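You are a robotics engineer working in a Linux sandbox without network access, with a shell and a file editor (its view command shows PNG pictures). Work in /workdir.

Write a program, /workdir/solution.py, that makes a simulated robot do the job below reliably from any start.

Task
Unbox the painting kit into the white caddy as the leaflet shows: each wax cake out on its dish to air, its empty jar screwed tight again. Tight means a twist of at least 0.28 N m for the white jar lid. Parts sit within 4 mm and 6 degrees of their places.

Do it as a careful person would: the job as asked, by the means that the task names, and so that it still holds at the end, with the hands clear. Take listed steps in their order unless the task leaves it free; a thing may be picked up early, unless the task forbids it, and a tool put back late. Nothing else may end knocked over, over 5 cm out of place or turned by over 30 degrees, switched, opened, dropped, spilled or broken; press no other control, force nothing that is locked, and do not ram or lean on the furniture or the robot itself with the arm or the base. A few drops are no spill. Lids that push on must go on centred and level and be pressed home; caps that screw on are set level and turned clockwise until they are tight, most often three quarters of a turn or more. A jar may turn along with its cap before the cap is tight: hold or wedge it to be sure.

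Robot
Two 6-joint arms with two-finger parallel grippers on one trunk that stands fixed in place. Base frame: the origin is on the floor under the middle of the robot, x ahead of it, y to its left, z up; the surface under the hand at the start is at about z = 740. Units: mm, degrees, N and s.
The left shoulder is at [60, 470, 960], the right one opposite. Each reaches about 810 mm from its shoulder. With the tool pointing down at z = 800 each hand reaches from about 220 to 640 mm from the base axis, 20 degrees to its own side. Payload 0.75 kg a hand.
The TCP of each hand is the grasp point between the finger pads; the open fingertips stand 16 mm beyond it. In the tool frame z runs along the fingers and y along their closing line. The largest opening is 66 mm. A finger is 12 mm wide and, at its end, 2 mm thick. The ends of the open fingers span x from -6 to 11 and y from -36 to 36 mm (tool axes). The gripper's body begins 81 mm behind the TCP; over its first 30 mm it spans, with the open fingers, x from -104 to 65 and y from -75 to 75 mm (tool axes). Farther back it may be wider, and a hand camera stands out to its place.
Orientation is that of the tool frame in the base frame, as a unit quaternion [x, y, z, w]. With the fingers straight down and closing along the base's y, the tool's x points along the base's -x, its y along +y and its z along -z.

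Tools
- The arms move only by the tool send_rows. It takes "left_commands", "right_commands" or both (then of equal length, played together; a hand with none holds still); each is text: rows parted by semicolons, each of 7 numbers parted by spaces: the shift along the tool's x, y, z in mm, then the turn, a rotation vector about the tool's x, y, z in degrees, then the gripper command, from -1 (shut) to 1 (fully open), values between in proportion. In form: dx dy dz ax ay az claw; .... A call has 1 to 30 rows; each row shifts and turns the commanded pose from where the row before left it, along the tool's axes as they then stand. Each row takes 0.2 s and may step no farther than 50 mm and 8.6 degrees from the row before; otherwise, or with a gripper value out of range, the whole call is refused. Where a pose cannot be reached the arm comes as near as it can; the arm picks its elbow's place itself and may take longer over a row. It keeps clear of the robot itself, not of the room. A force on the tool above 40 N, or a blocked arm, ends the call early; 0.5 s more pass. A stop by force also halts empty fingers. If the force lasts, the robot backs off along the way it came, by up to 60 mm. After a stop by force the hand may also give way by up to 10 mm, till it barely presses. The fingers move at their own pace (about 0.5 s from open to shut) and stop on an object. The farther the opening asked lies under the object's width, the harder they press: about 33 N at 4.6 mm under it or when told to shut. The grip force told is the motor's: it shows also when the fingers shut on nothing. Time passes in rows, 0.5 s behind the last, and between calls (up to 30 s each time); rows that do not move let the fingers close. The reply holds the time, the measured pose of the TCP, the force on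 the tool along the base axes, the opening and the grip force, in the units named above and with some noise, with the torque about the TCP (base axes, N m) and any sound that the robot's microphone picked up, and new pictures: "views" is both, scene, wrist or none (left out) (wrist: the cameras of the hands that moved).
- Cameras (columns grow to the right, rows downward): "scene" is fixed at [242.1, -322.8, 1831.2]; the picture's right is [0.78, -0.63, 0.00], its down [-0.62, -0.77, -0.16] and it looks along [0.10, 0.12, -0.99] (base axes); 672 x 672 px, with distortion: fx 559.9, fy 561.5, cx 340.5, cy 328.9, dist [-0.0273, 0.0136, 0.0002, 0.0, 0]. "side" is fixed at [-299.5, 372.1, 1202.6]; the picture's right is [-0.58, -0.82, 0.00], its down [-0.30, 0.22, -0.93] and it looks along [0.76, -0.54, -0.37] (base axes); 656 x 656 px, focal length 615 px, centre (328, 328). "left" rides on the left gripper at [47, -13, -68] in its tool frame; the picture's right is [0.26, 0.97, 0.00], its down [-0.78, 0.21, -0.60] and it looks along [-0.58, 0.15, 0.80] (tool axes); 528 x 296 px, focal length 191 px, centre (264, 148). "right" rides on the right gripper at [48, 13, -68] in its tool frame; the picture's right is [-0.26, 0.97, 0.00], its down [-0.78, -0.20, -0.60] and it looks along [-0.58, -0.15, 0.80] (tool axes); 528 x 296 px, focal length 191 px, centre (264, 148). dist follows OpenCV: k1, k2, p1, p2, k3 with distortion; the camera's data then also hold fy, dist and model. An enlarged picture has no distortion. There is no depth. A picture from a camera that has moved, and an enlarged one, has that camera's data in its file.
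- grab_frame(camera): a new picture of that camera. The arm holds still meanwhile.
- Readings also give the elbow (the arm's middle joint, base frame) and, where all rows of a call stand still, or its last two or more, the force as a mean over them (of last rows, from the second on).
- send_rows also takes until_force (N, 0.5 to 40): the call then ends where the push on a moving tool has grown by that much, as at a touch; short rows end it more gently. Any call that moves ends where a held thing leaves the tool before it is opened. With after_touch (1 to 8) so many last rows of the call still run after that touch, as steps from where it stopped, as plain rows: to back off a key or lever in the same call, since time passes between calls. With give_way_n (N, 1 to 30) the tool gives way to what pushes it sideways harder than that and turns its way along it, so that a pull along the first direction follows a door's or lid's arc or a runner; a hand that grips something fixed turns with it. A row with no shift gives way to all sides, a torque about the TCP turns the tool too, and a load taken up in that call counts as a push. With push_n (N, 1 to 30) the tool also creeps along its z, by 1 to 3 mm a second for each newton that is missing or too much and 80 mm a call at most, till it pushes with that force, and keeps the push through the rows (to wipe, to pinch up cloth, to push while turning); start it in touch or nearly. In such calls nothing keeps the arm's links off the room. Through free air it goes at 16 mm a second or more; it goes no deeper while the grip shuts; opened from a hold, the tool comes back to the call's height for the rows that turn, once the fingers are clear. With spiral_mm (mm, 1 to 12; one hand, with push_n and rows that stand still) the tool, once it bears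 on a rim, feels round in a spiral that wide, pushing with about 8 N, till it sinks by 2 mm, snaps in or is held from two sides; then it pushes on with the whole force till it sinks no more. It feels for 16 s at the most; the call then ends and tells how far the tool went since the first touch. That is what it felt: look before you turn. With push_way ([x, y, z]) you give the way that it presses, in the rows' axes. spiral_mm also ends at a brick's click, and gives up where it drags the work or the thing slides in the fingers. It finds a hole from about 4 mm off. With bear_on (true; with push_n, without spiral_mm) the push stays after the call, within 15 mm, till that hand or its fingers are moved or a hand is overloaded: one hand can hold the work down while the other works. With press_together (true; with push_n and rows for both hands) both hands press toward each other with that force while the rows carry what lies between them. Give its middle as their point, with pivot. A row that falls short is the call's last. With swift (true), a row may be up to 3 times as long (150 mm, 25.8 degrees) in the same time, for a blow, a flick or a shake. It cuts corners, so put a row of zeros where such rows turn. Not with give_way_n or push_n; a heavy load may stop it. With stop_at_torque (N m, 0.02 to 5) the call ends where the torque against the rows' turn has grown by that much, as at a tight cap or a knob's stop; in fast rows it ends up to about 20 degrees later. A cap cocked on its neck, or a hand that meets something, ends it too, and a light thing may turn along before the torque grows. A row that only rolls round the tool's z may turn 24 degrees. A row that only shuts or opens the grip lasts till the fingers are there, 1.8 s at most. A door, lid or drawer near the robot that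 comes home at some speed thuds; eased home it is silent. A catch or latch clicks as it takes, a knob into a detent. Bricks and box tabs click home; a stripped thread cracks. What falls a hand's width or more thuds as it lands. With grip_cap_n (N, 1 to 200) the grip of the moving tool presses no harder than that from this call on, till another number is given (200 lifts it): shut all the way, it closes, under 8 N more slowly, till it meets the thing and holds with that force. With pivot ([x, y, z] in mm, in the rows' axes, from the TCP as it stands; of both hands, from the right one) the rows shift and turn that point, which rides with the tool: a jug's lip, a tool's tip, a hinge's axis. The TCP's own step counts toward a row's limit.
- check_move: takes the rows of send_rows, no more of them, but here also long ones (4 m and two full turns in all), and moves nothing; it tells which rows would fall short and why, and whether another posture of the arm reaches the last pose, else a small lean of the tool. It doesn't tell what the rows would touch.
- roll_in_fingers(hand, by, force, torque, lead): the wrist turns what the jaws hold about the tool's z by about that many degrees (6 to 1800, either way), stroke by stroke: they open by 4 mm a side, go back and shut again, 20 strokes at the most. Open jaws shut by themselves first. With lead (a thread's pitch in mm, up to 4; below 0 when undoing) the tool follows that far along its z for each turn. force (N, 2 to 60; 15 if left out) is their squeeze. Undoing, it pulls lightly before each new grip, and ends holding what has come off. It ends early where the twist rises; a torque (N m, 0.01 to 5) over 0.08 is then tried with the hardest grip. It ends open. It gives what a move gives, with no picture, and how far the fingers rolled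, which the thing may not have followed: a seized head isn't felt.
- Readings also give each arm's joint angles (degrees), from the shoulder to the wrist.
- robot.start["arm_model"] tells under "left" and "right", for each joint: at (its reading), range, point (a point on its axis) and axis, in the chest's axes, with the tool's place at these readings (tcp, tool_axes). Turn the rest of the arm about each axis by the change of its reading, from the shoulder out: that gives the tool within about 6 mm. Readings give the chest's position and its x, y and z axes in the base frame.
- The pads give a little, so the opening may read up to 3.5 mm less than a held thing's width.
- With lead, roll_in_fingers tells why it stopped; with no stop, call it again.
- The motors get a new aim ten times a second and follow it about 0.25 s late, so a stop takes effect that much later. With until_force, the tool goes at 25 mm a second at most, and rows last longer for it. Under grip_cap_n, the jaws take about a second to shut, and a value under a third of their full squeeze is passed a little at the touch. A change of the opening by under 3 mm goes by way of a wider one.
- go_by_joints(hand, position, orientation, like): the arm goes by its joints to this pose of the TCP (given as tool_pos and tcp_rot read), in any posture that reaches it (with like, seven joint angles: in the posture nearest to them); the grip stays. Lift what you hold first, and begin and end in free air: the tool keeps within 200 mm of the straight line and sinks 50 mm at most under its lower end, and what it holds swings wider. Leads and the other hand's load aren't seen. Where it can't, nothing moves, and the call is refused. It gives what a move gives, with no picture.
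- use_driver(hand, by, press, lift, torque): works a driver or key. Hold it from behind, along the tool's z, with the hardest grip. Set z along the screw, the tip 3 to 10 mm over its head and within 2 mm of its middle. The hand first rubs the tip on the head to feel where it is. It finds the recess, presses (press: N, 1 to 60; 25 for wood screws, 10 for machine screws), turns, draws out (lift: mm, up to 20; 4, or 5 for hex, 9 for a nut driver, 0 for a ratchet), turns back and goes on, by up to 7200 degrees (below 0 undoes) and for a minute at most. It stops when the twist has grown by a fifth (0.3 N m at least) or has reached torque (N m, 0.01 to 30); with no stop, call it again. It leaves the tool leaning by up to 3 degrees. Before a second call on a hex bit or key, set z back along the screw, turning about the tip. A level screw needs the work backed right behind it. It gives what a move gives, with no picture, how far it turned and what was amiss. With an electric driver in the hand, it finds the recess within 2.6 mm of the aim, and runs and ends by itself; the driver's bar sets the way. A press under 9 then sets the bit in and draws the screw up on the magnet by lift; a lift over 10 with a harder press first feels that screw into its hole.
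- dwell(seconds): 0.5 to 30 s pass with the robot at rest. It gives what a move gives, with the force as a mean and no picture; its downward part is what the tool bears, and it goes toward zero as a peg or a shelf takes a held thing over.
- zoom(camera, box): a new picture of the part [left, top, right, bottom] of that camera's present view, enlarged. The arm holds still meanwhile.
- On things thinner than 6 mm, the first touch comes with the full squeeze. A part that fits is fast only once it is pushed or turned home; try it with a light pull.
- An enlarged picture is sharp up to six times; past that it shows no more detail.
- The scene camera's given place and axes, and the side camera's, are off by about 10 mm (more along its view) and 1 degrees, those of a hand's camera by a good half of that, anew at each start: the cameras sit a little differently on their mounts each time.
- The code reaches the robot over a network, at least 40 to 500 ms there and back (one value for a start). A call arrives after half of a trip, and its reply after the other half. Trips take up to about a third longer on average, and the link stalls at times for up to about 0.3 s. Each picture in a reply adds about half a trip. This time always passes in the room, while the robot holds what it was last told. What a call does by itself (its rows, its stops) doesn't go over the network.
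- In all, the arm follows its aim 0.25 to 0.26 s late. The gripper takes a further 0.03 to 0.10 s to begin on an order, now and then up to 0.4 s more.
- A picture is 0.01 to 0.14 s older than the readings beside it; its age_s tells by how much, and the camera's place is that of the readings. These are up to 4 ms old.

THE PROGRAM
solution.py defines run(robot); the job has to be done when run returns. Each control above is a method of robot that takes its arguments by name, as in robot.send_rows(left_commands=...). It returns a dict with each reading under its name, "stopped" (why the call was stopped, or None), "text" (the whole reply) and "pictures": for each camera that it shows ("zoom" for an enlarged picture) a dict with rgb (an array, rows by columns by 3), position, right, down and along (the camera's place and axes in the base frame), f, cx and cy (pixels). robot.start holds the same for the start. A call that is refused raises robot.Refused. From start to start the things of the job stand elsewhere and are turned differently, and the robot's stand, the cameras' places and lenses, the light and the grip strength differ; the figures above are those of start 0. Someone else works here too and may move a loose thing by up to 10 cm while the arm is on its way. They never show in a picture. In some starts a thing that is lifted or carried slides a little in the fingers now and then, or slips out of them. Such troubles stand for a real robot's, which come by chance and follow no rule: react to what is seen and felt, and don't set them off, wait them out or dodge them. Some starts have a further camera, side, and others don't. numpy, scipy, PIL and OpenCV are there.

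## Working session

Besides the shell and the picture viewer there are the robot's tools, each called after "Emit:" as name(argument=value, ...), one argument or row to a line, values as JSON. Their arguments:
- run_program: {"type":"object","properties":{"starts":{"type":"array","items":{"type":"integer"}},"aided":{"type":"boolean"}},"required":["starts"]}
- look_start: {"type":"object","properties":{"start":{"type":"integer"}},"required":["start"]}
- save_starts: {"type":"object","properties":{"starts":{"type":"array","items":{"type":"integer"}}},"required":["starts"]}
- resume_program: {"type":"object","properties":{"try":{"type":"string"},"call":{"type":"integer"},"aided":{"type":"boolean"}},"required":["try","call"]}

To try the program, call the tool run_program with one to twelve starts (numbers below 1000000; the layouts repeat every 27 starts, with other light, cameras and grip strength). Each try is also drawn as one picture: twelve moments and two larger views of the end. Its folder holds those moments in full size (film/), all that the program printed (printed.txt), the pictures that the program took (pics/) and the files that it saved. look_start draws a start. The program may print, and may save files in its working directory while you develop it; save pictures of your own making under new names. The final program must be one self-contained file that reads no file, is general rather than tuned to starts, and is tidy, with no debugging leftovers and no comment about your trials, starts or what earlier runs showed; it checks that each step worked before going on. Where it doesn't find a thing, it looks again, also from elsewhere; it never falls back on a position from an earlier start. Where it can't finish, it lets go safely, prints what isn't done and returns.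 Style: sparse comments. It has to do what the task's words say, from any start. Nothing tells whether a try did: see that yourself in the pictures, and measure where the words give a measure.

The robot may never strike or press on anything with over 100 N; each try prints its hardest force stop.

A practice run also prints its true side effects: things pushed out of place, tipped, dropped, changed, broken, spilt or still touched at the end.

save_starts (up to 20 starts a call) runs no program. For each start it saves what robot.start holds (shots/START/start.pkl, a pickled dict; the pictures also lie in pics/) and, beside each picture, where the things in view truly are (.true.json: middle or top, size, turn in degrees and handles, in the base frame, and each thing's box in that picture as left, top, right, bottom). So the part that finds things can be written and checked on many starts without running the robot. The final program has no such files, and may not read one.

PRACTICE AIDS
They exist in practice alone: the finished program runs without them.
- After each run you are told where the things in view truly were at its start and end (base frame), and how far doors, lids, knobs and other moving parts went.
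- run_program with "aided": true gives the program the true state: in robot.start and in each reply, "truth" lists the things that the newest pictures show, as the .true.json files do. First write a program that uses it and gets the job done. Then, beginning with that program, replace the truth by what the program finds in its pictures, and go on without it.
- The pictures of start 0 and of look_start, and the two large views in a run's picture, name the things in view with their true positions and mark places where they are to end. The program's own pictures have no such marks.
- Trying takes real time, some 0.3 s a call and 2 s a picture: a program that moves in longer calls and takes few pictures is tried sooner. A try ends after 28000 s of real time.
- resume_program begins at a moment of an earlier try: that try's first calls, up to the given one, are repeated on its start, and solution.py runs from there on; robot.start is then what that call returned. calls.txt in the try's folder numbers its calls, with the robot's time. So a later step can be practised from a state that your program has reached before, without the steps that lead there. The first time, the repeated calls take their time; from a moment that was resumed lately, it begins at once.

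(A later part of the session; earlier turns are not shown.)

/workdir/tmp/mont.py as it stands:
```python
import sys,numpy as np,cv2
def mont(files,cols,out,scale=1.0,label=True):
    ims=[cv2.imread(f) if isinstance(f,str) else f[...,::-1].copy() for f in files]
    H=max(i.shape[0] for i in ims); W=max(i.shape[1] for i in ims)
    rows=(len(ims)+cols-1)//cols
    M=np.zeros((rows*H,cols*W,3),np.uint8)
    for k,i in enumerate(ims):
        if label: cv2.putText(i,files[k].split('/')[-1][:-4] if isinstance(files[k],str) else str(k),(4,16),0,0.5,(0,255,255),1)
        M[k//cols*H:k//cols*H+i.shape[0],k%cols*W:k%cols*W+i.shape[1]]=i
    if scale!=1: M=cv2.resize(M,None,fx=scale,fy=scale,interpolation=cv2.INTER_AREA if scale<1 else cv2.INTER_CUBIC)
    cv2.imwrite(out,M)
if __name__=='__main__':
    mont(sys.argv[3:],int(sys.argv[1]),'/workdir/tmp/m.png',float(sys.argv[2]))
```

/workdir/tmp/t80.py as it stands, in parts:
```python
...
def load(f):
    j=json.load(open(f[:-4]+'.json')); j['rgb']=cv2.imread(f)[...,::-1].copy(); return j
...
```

View /workdir/runs/043_start272/film.png

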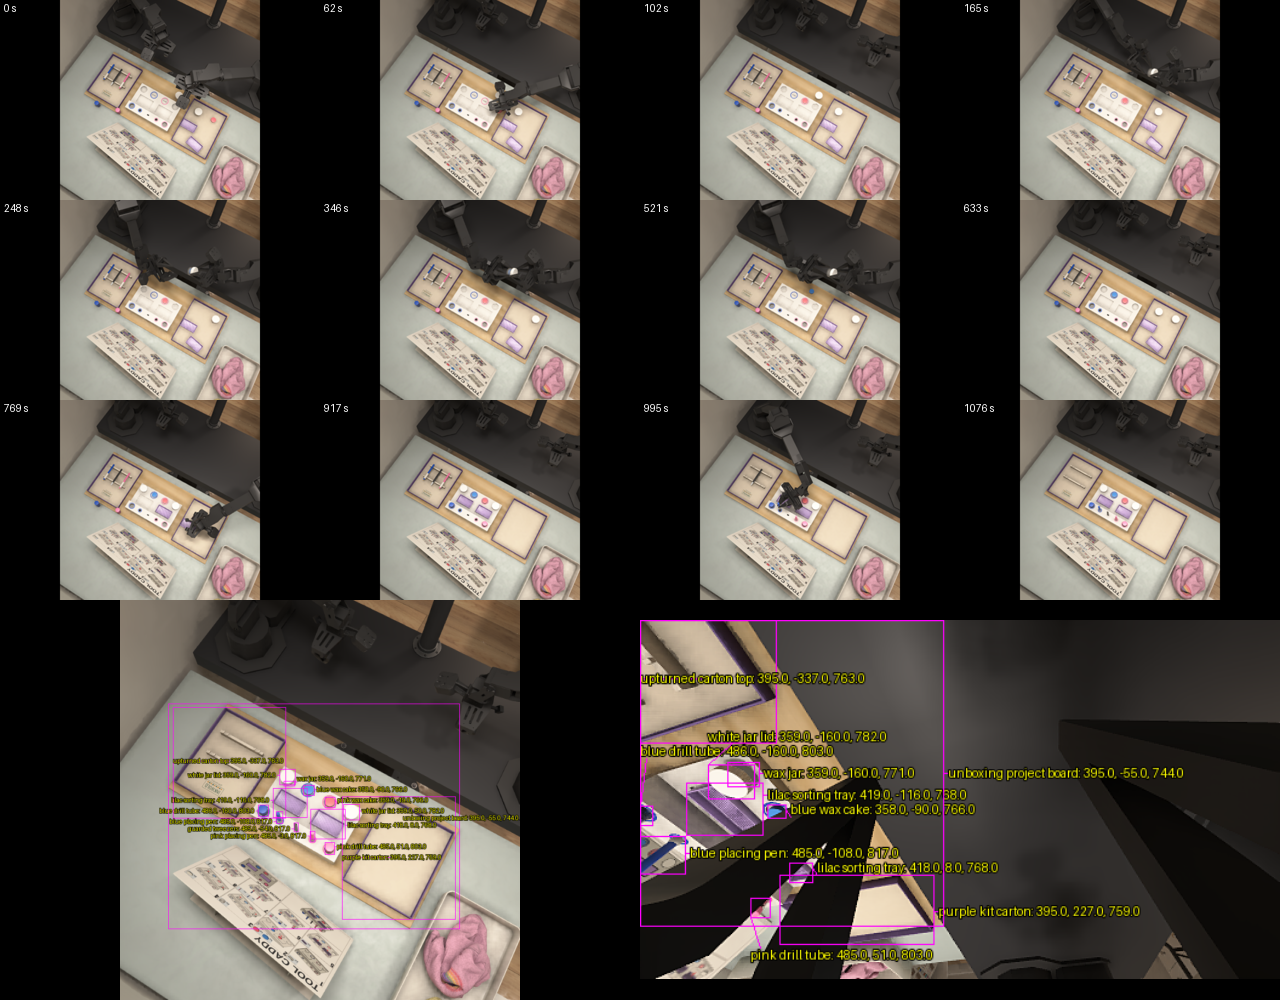

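```bash
cd /workdir; awk '{print $1,$2,$4}' runs/043_start272/calls.txt | sed -n '60,330p' | awk '{ if ($3!=p) {printf "\n%s %s %s", $1,$2,$3} else {printf "."}; p=$3}' | head -120; ls runs/043_start272/pics | grep -v json | head -150 | tr '\n' ' '
```

```text
60 108.2 zoom
61 109.8 send_rows
62 109.9 zoom
63 110.2 grab_frame
64 113.5 send_rows
65 113.7 grab_frame
66 117.3 send_rows.
68 122.1 grab_frame
69 123.7 send_rows.
71 125.8 grab_frame
72 126.8 send_rows....
77 136.1 grab_frame
78 139.5 send_rows
79 140.8 go_by_joints
80 144.4 send_rows.
82 146.9 grab_frame
83 148.4 send_rows...........
95 166.2 go_by_joints
96 169.4 send_rows.
98 175.7 grab_frame
99 177.5 send_rows
100 177.6 grab_frame
101 178.6 send_rows...
105 183.3 grab_frame
106 187.9 send_rows
107 188.0 grab_frame
108 188.3 zoom........
117 196.3 send_rows
118 196.4 grab_frame
119 198.0 send_rows.
121 200.1 grab_frame
122 201.8 send_rows...
126 210.6 grab_frame
127 214.1 send_rows
128 215.3 go_by_joints
129 219.2 send_rows.
131 221.7 grab_frame
132 231.1 send_rows.........
142 248.4 go_by_joints
143 253.3 send_rows
144 254.8 go_by_joints
145 259.1 send_rows
146 260.1 go_by_joints
147 265.2 send_rows
148 265.4 grab_frame
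149 267.1 send_rows
150 267.3 grab_frame
151 268.2 send_rows...
155 272.6 grab_frame
156 278.6 send_rows
157 278.8 grab_frame
158 279.0 zoom........
167 287.0 send_rows
168 287.1 grab_frame
169 288.7 send_rows.
171 290.7 grab_frame
172 291.7 send_rows......
179 303.6 grab_frame
180 307.0 send_rows
181 308.3 go_by_joints
182 312.0 send_rows.
184 314.5 grab_frame
185 324.0 send_rows..............
200 353.2 grab_frame
201 360.1 send_rows..................
220 416.6 go_by_joints
221 420.5 send_rows
222 420.6 grab_frame
223 420.9 zoom........
232 427.7 send_rows.
234 434.7 go_by_joints
235 441.0 send_rows.......................................................................
307 510.6 grab_frame
308 517.5 send_rows......................000_left.png 000_right.png 000_scene.png 000_side.png 005_scene.png 006_scene.png 007_zoom.png 008_zoom.png 009_zoom.png 010_zoom.png 011_zoom.png 012_zoom.png 013_zoom.png 014_zoom.png 018_zoom.png 020_zoom.png 021_left.png 024_left.png 026_left.png 031_left.png 038_left.png 041_left.png 047_left.png 050_scene.png 051_zoom.png 052_zoom.png 053_zoom.png 054_zoom.png 055_zoom.png 056_zoom.png 057_zoom.png 058_zoom.png 059_zoom.png 063_left.png 065_left.png 072_zoom.png 074_zoom.png 075_right.png 077_right.png 081_left.png 085_left.png 092_left.png 098_right.png 118_left.png 120_left.png 125_left.png 128_scene.png 129_zoom.png 130_zoom.png 131_zoom.png 132_zoom.png 133_zoom.png 134_zoom.png 135_zoom.png 136_zoom.png 137_zoom.png 139_left.png 143_left.png 149_left.png 154_right.png 177_left.png 179_left.png 184_left.png 186_scene.png 187_zoom.png 188_zoom.png 189_zoom.png 190_zoom.png 191_zoom.png 192_zoom.png 193_zoom.png 194_zoom.png 195_zoom.png 197_left.png 200_left.png 209_left.png 215_right.png 233_left.png 258_scene.png 259_zoom.png 260_zoom.png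 261_zoom.png 262_zoom.png 263_zoom.png 264_zoom.png 265_zoom.png 266_zoom.png 267_zoom.png 346_left.png 405_left.png 407_left.png 413_left.png 415_scene.png 416_zoom.png 417_zoom.png 418_zoom.png 419_zoom.png 420_zoom.png 421_zoom.png 422_zoom.png 423_zoom.png 425_right.png 428_right.png 432_right.png 434_right.png 441_right.png 444_scene.png 445_zoom.png 446_zoom.png 447_zoom.png 448_zoom.png 449_zoom.png 450_zoom.png 451_zoom.png 452_zoom.png 454_left.png 458_left.png 464_left.png 466_left.png 478_left.png 487_left.png 490_left.png 493_left.png 500_left.png 502_left.png 511_left.png 514_scene.png 515_zoom.png 516_zoom.png 517_zoom.png 518_zoom.png 519_zoom.png 520_zoom.png 521_zoom.png 522_zoom.png 525_left.png 528_left.png 532_left.png 534_left.png 541_left.png 544_left.png 551_left.png 555_left.png 557_left.png 562_left.png 566_right.png 570_right.png 575_right.png 577_right.png 586_right.png 
```

```bash
cd /workdir; p=runs/043_start272/pics; python3 tmp/mont.py 3 0.8 $p/085_left.png $p/092_left.png $p/098_right.png $p/118_left.png $p/120_left.png $p/143_left.png $p/149_left.png $p/154_right.png $p/177_left.png $p/209_left.png $p/215_right.png $p/233_left.png; for n in 085_left 092_left 098_right 118_left 143_left 149_left 154_right 177_left 209_left 215_right 233_left; do echo $n $(python3 -c "import json;d=json.load(open('$p/$n.json'));print({k:v for k,v in d.items() if k in ('time','age_s','position')})"); done
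```

```text
085_left {'position': [314.0, 45.0, 857.0], 'age_s': 0.025}
092_left {'position': [279.9, 155.6, 1123.0], 'age_s': 0.018}
098_right {'position': [283.3, -15.1, 1008.2], 'age_s': 0.033}
118_left {'position': [281.2, 270.4, 883.1], 'age_s': 0.029}
143_left {'position': [290.2, 167.4, 858.2], 'age_s': 0.04}
149_left {'position': [278.1, 156.6, 1121.9], 'age_s': 0.035}
154_right {'position': [282.6, -6.0, 1007.9], 'age_s': 0.021}
177_left {'position': [354.4, 174.5, 882.5], 'age_s': 0.038}
209_left {'position': [277.3, 156.7, 1125.0], 'age_s': 0.042}
215_right {'position': [276.7, -16.1, 1016.9], 'age_s': 0.026}
233_left {'position': [274.9, 156.5, 1130.4], 'age_s': 0.03}
```

View /workdir/tmp/m.png

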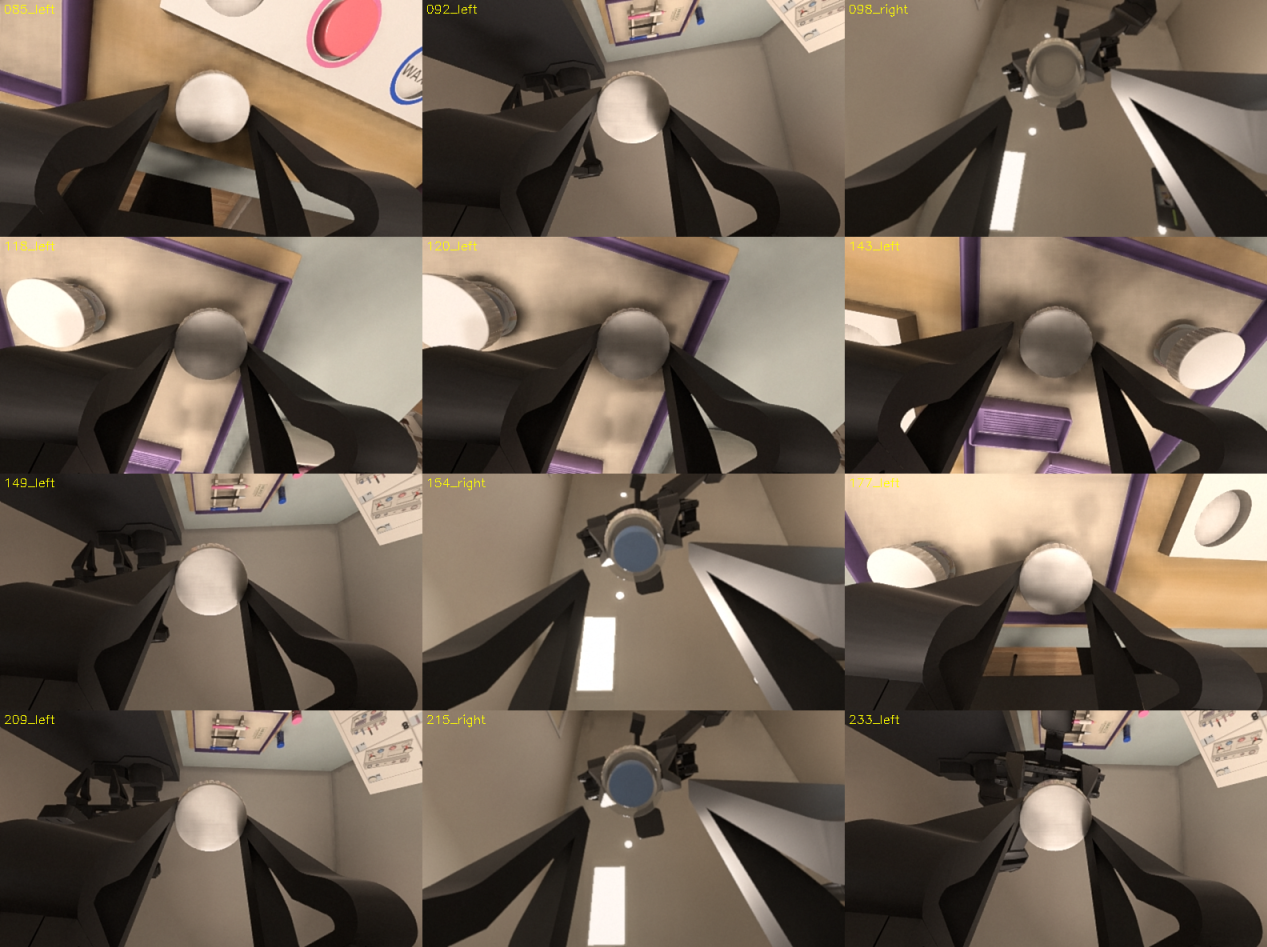

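View /workdir/runs/043_start274/film.png

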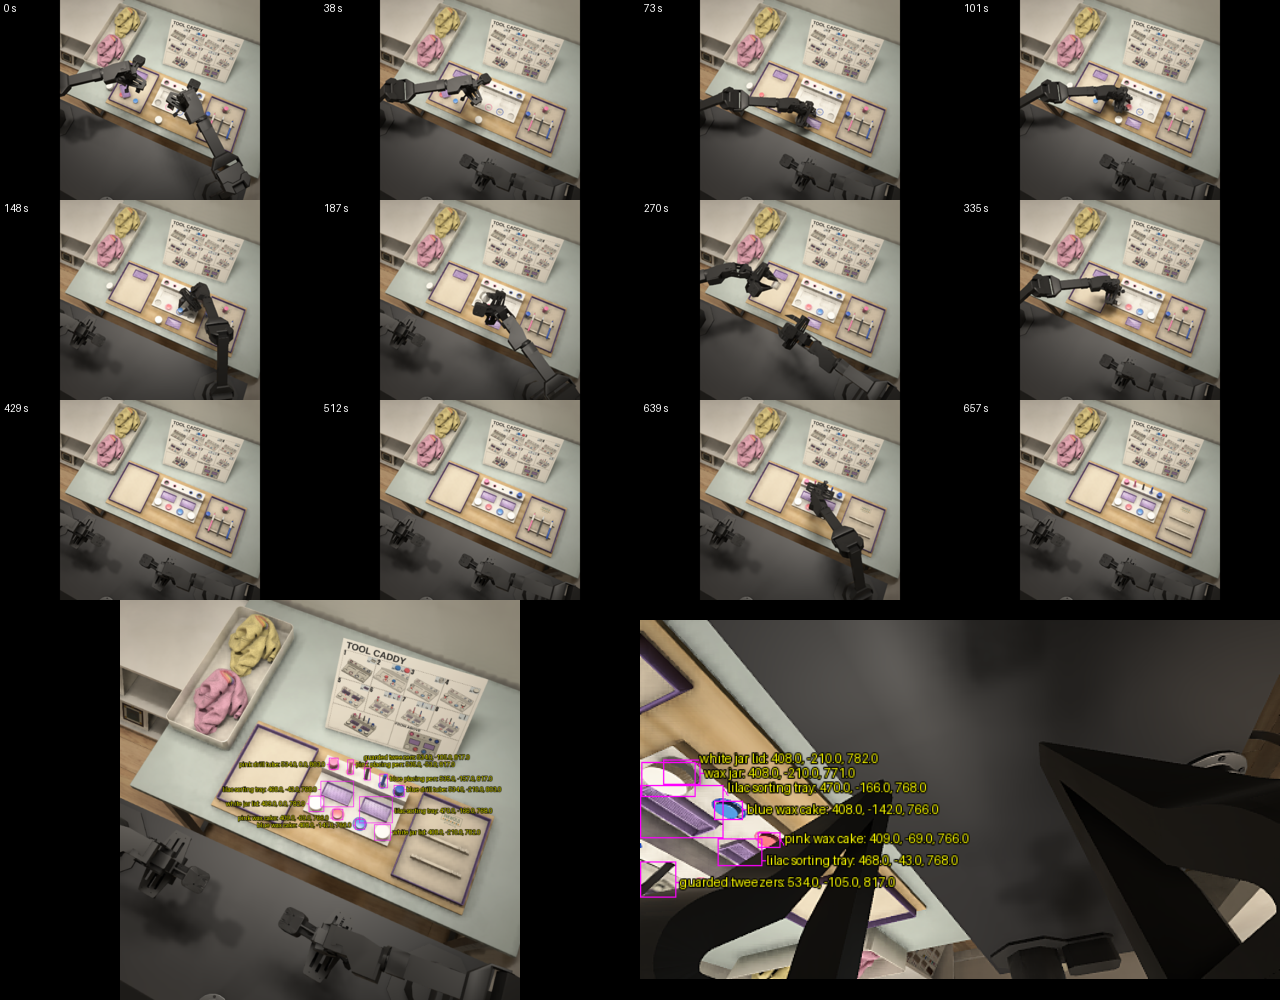

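```bash
cd /workdir; cat src/m_job.py; ls runs/043_start274/pics | grep -v json | grep -v zoom | tr '\n' ' '
```

```text
# ---------------------------------------------------------------- the job

class Job:
    def __init__(self, robot):
        self.rig = Rig(robot)
        self.stock = Inventory(self.rig)
        self.hands, self.sought = Handler(self.rig, self.stock), set()

    def begin(self):
        arms = self.rig.arms.values()
        for arm in arms:
            arm.anchor()
        for goals in dict.fromkeys(arms, BESIDE), {arm: BEHIND for arm in arms if arm.parked is BEHIND}:
            if goals and not any(self.rig.follow({arm: joint_line(arm, q) for arm, q in goals.items()}) for _ in range(2)):
                raise Trouble("the arms could not clear the view")
        if not any(self.stock.overhead.locate() for _ in range(3)):
            raise Trouble("the caddy is not to be seen")
        self.stock.survey()
        self.rig.from_base = self.stock.overhead.base_frame()

    def survey(self):
        self.hands.park()
        for thing in self.stock.survey():
            with self.hands.regardless():
                self.hands.verify(thing)

    def attempt(self, step, *arguments):
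        """Runs a step; if it fails, frees the hands and looks at everything afresh."""
        if self.rig.stops > 12:
            raise Defeat("the arms are stopped again and again")
        try:
            step(*arguments)
            return True
        except Replan as trouble:
            self.hands.report(trouble)
            return True
        except (Trouble, self.rig.robot.Refused, ValueError) as trouble:
            self.hands.report(trouble)
            self.hands.back_off()
            self.survey()
            return False

    def advance(self, thing):
        move = self.stock.planner.next_transfer(thing)
        if move is None:
            self.hands.inspect(thing)
            move = self.stock.planner.next_transfer(thing)
        if move is not None:
            self.hands.transfer(move)
        elif isinstance(thing, Cake):
            self.hands.nudge(thing)
        else:
            raise Trouble("there is no way to take the %s to its place" % thing.name)

    def set_aside(self, thing):
        move = self.stock.planner.aside(thing, thing.pose.p) or self.stock.planner.next_transfer(thing)
        if move is None:
            raise Trouble("there is no way to lift the %s" % thing.name)
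        self.hands.transfer(move)

    def uncover(self, cake):
        """Looks for a cake under the trays that lean and in the jars."""
        trays, jars = ([t for t in self.stock.things if isinstance(t, kind)] for kind in (Tray, Jar))
        for cover in trays + jars:
            if cake.pose is None and cover in trays and cover.pose is not None and not cover.placed:
                self.attempt(self.hands.inspect, cover)
            for _ in range(3):
                suspect = not cover.level if cover in trays else not cover.tight
                if cake.pose is None and cover.pose is not None and suspect and self.attempt(self.set_aside, cover):
                    self.survey()

    def find(self, thing):
        """Looks for a missing part from above, then where it would not show from there, then all over from close by."""
        self.sought.add(thing)
        self.survey()
        if isinstance(thing, Cake):
            self.uncover(thing)
        elif thing.pose is None and thing.long:
            thing.pose, thing.level = thing.goals(self.rig.site)[0], True
            self.attempt(self.hands.verify, thing)
        if thing.pose is None:
            self.attempt(self.hands.sweep, thing)

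    def account_for(self, thing):
        """Makes sure of a part that shows faintly or not at all, so that the hand doesn't come upon it unawares."""
        for _ in range(2):
            if thing.pose is not None and thing.faint and not thing.placed:
                self.attempt(self.hands.inspect, thing)
        if thing.pose is None and thing not in self.sought and not isinstance(thing, Cake):
            self.find(thing)

    def put_away(self, thing):
        failures = 0
        for _ in range(12):
            for other in self.stock.things:
                if other is not thing:
                    self.account_for(other)
            if thing.pose is None:
                self.find(thing)
            if thing.placed or thing.pose is None or failures > 3:
                return
            failures += not self.attempt(self.advance, thing)

    def run(self):
        """Goes by the leaflet's order and checks each of its steps from above; a second pass takes up what is left."""
        self.begin()
        things = self.stock.things
        for _ in range(2):
            rounds = dict.fromkeys(things, 2)
            while any(rounds[t] and not t.placed for t in things):
                thing = next(t for t in things if rounds[t] and not t.placed)
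                rounds[thing] -= 1
                self.put_away(thing)
                if not any(rounds[t] and not t.placed for t in things if type(t) is type(thing)):
                    self.survey()

    def let_go(self):
        for step in (self.hands.back_off, self.hands.park):
            try:
                step()
            except (Trouble, self.rig.robot.Refused, ValueError) as trouble:
                print("Could not clear the hand:", trouble)
000_left.png 000_right.png 000_scene.png 000_side.png 005_scene.png 006_scene.png 019_left.png 022_left.png 024_left.png 028_left.png 036_left.png 038_left.png 043_left.png 046_left.png 049_left.png 058_left.png 060_left.png 067_left.png 077_right.png 080_right.png 084_right.png 089_right.png 098_right.png 100_right.png 110_right.png 112_scene.png 121_right.png 124_right.png 130_right.png 136_left.png 156_right.png 159_right.png 166_right.png 170_left.png 173_left.png 178_left.png 184_right.png 202_left.png 204_left.png 216_left.png 218_left.png 222_left.png 225_scene.png 233_left.png 239_left.png 245_left.png 247_left.png 255_left.png 260_right.png 266_right.png 275_right.png 277_right.png 285_right.png 288_scene.png 297_right.png 301_right.png 306_right.png 308_right.png 318_right.png 321_right.png 325_right.png 331_right.png 333_right.png 346_right.png 349_scene.png 357_right.png 361_right.png 369_right.png 372_right.png 386_right.png 390_right.png 396_right.png 404_right.png 406_right.png 422_right.png 424_scene.png 434_right.png 439_right.png 446_right.png 448_right.png 463_right.png 465_scene.png 
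```

```bash
cd /workdir; p=runs/043_start274/pics; python3 tmp/mont.py 3 0.8 $p/159_right.png $p/166_right.png $p/170_left.png $p/173_left.png $p/204_left.png $p/216_left.png $p/218_left.png $p/222_left.png $p/233_left.png $p/239_left.png $p/245_left.png $p/255_left.png; grep -n "not where it was\|in its place already" -B22 -A6 src/k_handling.py | sed -n 1,140p
```

```text
130-        arm.check_free(stops)
131-        if not arrived:
132-            raise Trouble("the %s arm cannot reach that far" % arm.name)
133-
134-    def holds(self, arm, width):
135-        return max(width - 4.5, 0.4 * width) < arm.width < width + 1.2
136-
137-    def pick(self, move):
138-        arm, thing, grip, tool = move.arm, move.thing, move.grip, move.pick.tool
139-        self.use(arm)
140-        arm.opening = move.pick.opening
141-        planned = thing.pose
142-        self.travel(arm, arm.joints_for(tool.shifted(way_in(tool) * hover_height(thing, planned, tool)), move.pick.q))
143-        for stage in range(2):
144-            view = self.stock.look(arm)
145-            again = self.stock.recheck(thing, view) if stage else None
146-            if again and again.level and again.quality > 0.55:
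147-                self.stock.note(thing, again)
148-            elif not again or again.shown > 0.3:
149-                self.examine(thing, view, 10 if stage else 100)
150-            if stage == 0 and self.stock.is_home(thing):
151-                thing.placed = True
152:                raise Replan("the %s is in its place already" % thing.name)
153-            self.confirm(thing, planned)
154-            tool = aligned(thing, thing.pose, grip.pose, tool)
155-            if stage == 0:
156-                over = tool.shifted(way_in(tool) * (hover_height(thing, planned, tool) - 21))
157-                self.move(arm, over)
158-                arm.settle(over, (1.3, 3.0, 1.5), PAD_POINT, 3)
--
179-        arm.opening = 0
180-        self.travel(arm, arm.joints_for(tool.shifted(30 * Z)))
181-        self.examine(cake, self.stock.look(arm), 100)
182-        self.confirm(cake, planned)
183-        tool = tool.shifted((cake.pose.p - planned.p) * (1, 1, 0))
184-        for height, within in ((9, (0.8, 2.0, 1.5)), (0, (1.5, 1.2, 2.0))):
185-            self.move(arm, tool.shifted(height * Z), 5)
186-            arm.settle(tool.shifted(height * Z), within, (PAD_X, 0, TIP), 4)
187-        self.move(arm, tool.shifted(stroke), 2)
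188-        self.move(arm, tool.shifted(0.8 * stroke + 30 * Z), 6)
189-        self.inspect(cake)
190-
191-    def confirm(self, thing, planned):
192-        """Calls a pick off if the part is not as planned; every other large change is first checked from above."""
193-        change = departure(thing, planned)
194-        if change > 20:
195-            thing.doubted = not thing.doubted
196-            if thing.doubted:
197-                thing.pose = None
198-                raise Trouble("the %s has moved" % thing.name)
199-        if change > 3 + thing.surprises:
200-            thing.surprises += 1
201:            raise Replan("the %s is not where it was thought to be" % thing.name)
202-
203-    def examine(self, thing, view, reach):
204-        sighting = self.stock.seek(thing, view, reach)
205-        if sighting.quality < 0.45:
206-            self.stock.lose(thing)
207-            raise Trouble("the %s is not to be seen" % thing.name)
--
234-                 ([pad.nudged(np.r_[0, 0, 0, a * tool.R[:, 1]]) * pad.inv() * pose for a in (-10, -5, 0, 5, 10)], 0.7, 3, margin * 0.7), \
235-                 ([pose.nudged(axes @ vec(x, 0, z, 0, a, 0)) for x, z, a in SLIDES], 3, 4, margin)
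236-        for starts, shift, lean, need in slides:
237-            if best.share < 0.97 - need:
238-                other = max((fit(s, shift, lean) for s in starts), key=lambda s: s.evidence)
239-                if other.share > best.share + need and other.evidence > best.evidence * (1 + need) + 2:
240-                    best = other
241-        if best.share > 0.4:
242-            arm.hold = tool.inv() * best.pose
243-        return view
244-
245-    def place(self, move):
246-        arm, thing, goal = move.arm, move.thing, move.goal
247-        sink = thing.sink if move.final else 0.0
248-        down = -goal.R[2] * thing.depth(goal.R)
249-
250-        def tool_at(height):
251-            return aligned(thing, goal.shifted(Z * height), arm.hold.inv(), move.drop.tool)
252-
253-        self.travel(arm, arm.joints_for(tool_at(sink + 24), move.drop.q))
254-        view = self.check_hold(arm)
255-        if move.final and not self.stock.caddy_stands(view):
256:            raise Trouble("the caddy is not where it was")
257-        for attempt in range(4):
258-            self.move(arm, tool_at(sink + 7), 7)
259-            self.check_hold(arm, 0.12 if attempt else 0.3)
260-            tips = min(tool_at(0)(finger_section(s, arm.width, 0))[:, 2].min() for s in (1, -1))
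261-            last = max(0.3, goal(down)[2] + sink + 1.3 - tips)
262-            leeway = (thing.play, (sink - last) * min(thing.slack + 0.06 * attempt, 0.42)) if move.final else (2.0, 8.0)
```

View /workdir/tmp/m.png

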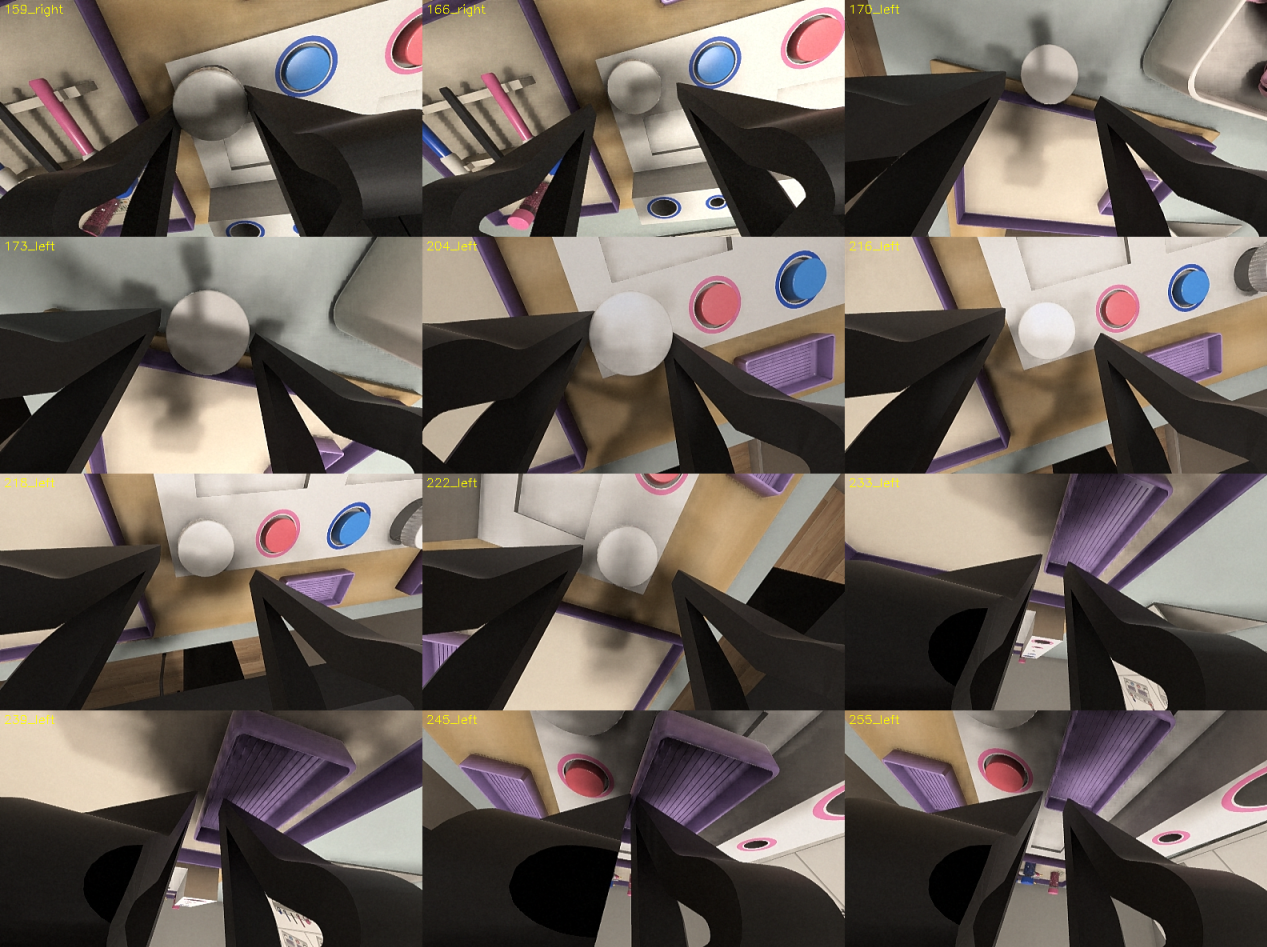

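```bash
cd /workdir; cmp solution.py tmp/solution_043.py && echo same; head -30 solution.py; echo ...; grep -n '#' solution.py | cut -c1-170; echo; grep -n -i 'open(\|pickle\|truth\|imread\|imwrite\|debug\|trial\|\bstart [0-9]\|print(' solution.py | cut -c1-170; tail -32 solution.py
```

```text
same
import contextlib
import functools
import itertools

import cv2
import numpy as np
from scipy import ndimage
from scipy.optimize import lsq_linear
from scipy.spatial.transform import Rotation

X, Y, Z = np.eye(3)
NEVER = 1e6
DOWN = np.diag([-1.0, 1.0, -1.0])
SIDE = {"left": 1.0, "right": -1.0}


class Trouble(Exception):
    """A step did not work out."""


def vec(*a):
    return np.array(a, float)


def norm(v):
    return float(np.linalg.norm(v))


def unit(v):
    v = np.asarray(v, float)
...
176:# ---------------------------------------------------------------- pictures and edge fitting
372:# ---------------------------------------------------------------- the caddy, the board and the cartons
373:# The work frame starts under the caddy's middle, with x toward its tall rail and the base frame's heights.
541:# ---------------------------------------------------------------- kinematics and the hand's shape
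544:# The shoulder is kept from leaning far back, where the upper arm could meet a wall.
661:# ---------------------------------------------------------------- one arm: where it truly is, and how to move it
735:    # -- seeing
811:    # -- moving
1022:# ---------------------------------------------------------------- the camera over the table
1117:# ---------------------------------------------------------------- the parts of the kit
1118:# A part's frame starts in its middle, with z up as the part is to stand in the caddy.
1359:# ---------------------------------------------------------------- finding the parts in a picture
1522:# ---------------------------------------------------------------- choosing an arm, a grip and a way
1524:STAND = box((-300, 165), (-600, 600), (0, 835))  # in the base frame
1525:WALL = box((-900, 900), (-900, -600), (0, 2000))  # in the work frame
1801:# ---------------------------------------------------------------- keeping track of where everything is
2017:# ---------------------------------------------------------------- picking up and setting down
2034:        # The hand is drawn in before it swings past the mast at the back of the stand.
2386:# ---------------------------------------------------------------- the jars' lids
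2684:# ---------------------------------------------------------------- the job

2302:        print("Trying again:", trouble)
2805:                print("Could not clear the hand:", trouble)
2813:        print("Giving up:", trouble)
2816:    print("Not done: " + ", ".join(left) if left else "All parts are in the caddy, and both lids are tight.")
            failures += not self.attempt(self.advance, thing)

    def run(self):
        """Goes by the leaflet's order and checks each of its steps from above; a second pass takes up what is left."""
        self.begin()
        things = self.stock.things
        for _ in range(2):
            rounds = dict.fromkeys(things, 2)
            while any(rounds[t] and not t.placed for t in things):
                thing = next(t for t in things if rounds[t] and not t.placed)
                rounds[thing] -= 1
                self.put_away(thing)
                if not any(rounds[t] and not t.placed for t in things if type(t) is type(thing)):
                    self.survey()

    def let_go(self):
        for step in (self.hands.back_off, self.hands.park):
            try:
                step()
            except (Trouble, self.rig.robot.Refused, ValueError) as trouble:
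                print("Could not clear the hand:", trouble)


def run(robot):
    job = Job(robot)
    try:
        job.run()
    except Exception as trouble:
        print("Giving up:", trouble)
    job.let_go()
    left = [thing.name for thing in job.stock.things if not thing.placed]
    print("Not done: " + ", ".join(left) if left else "All parts are in the caddy, and both lids are tight.")
```

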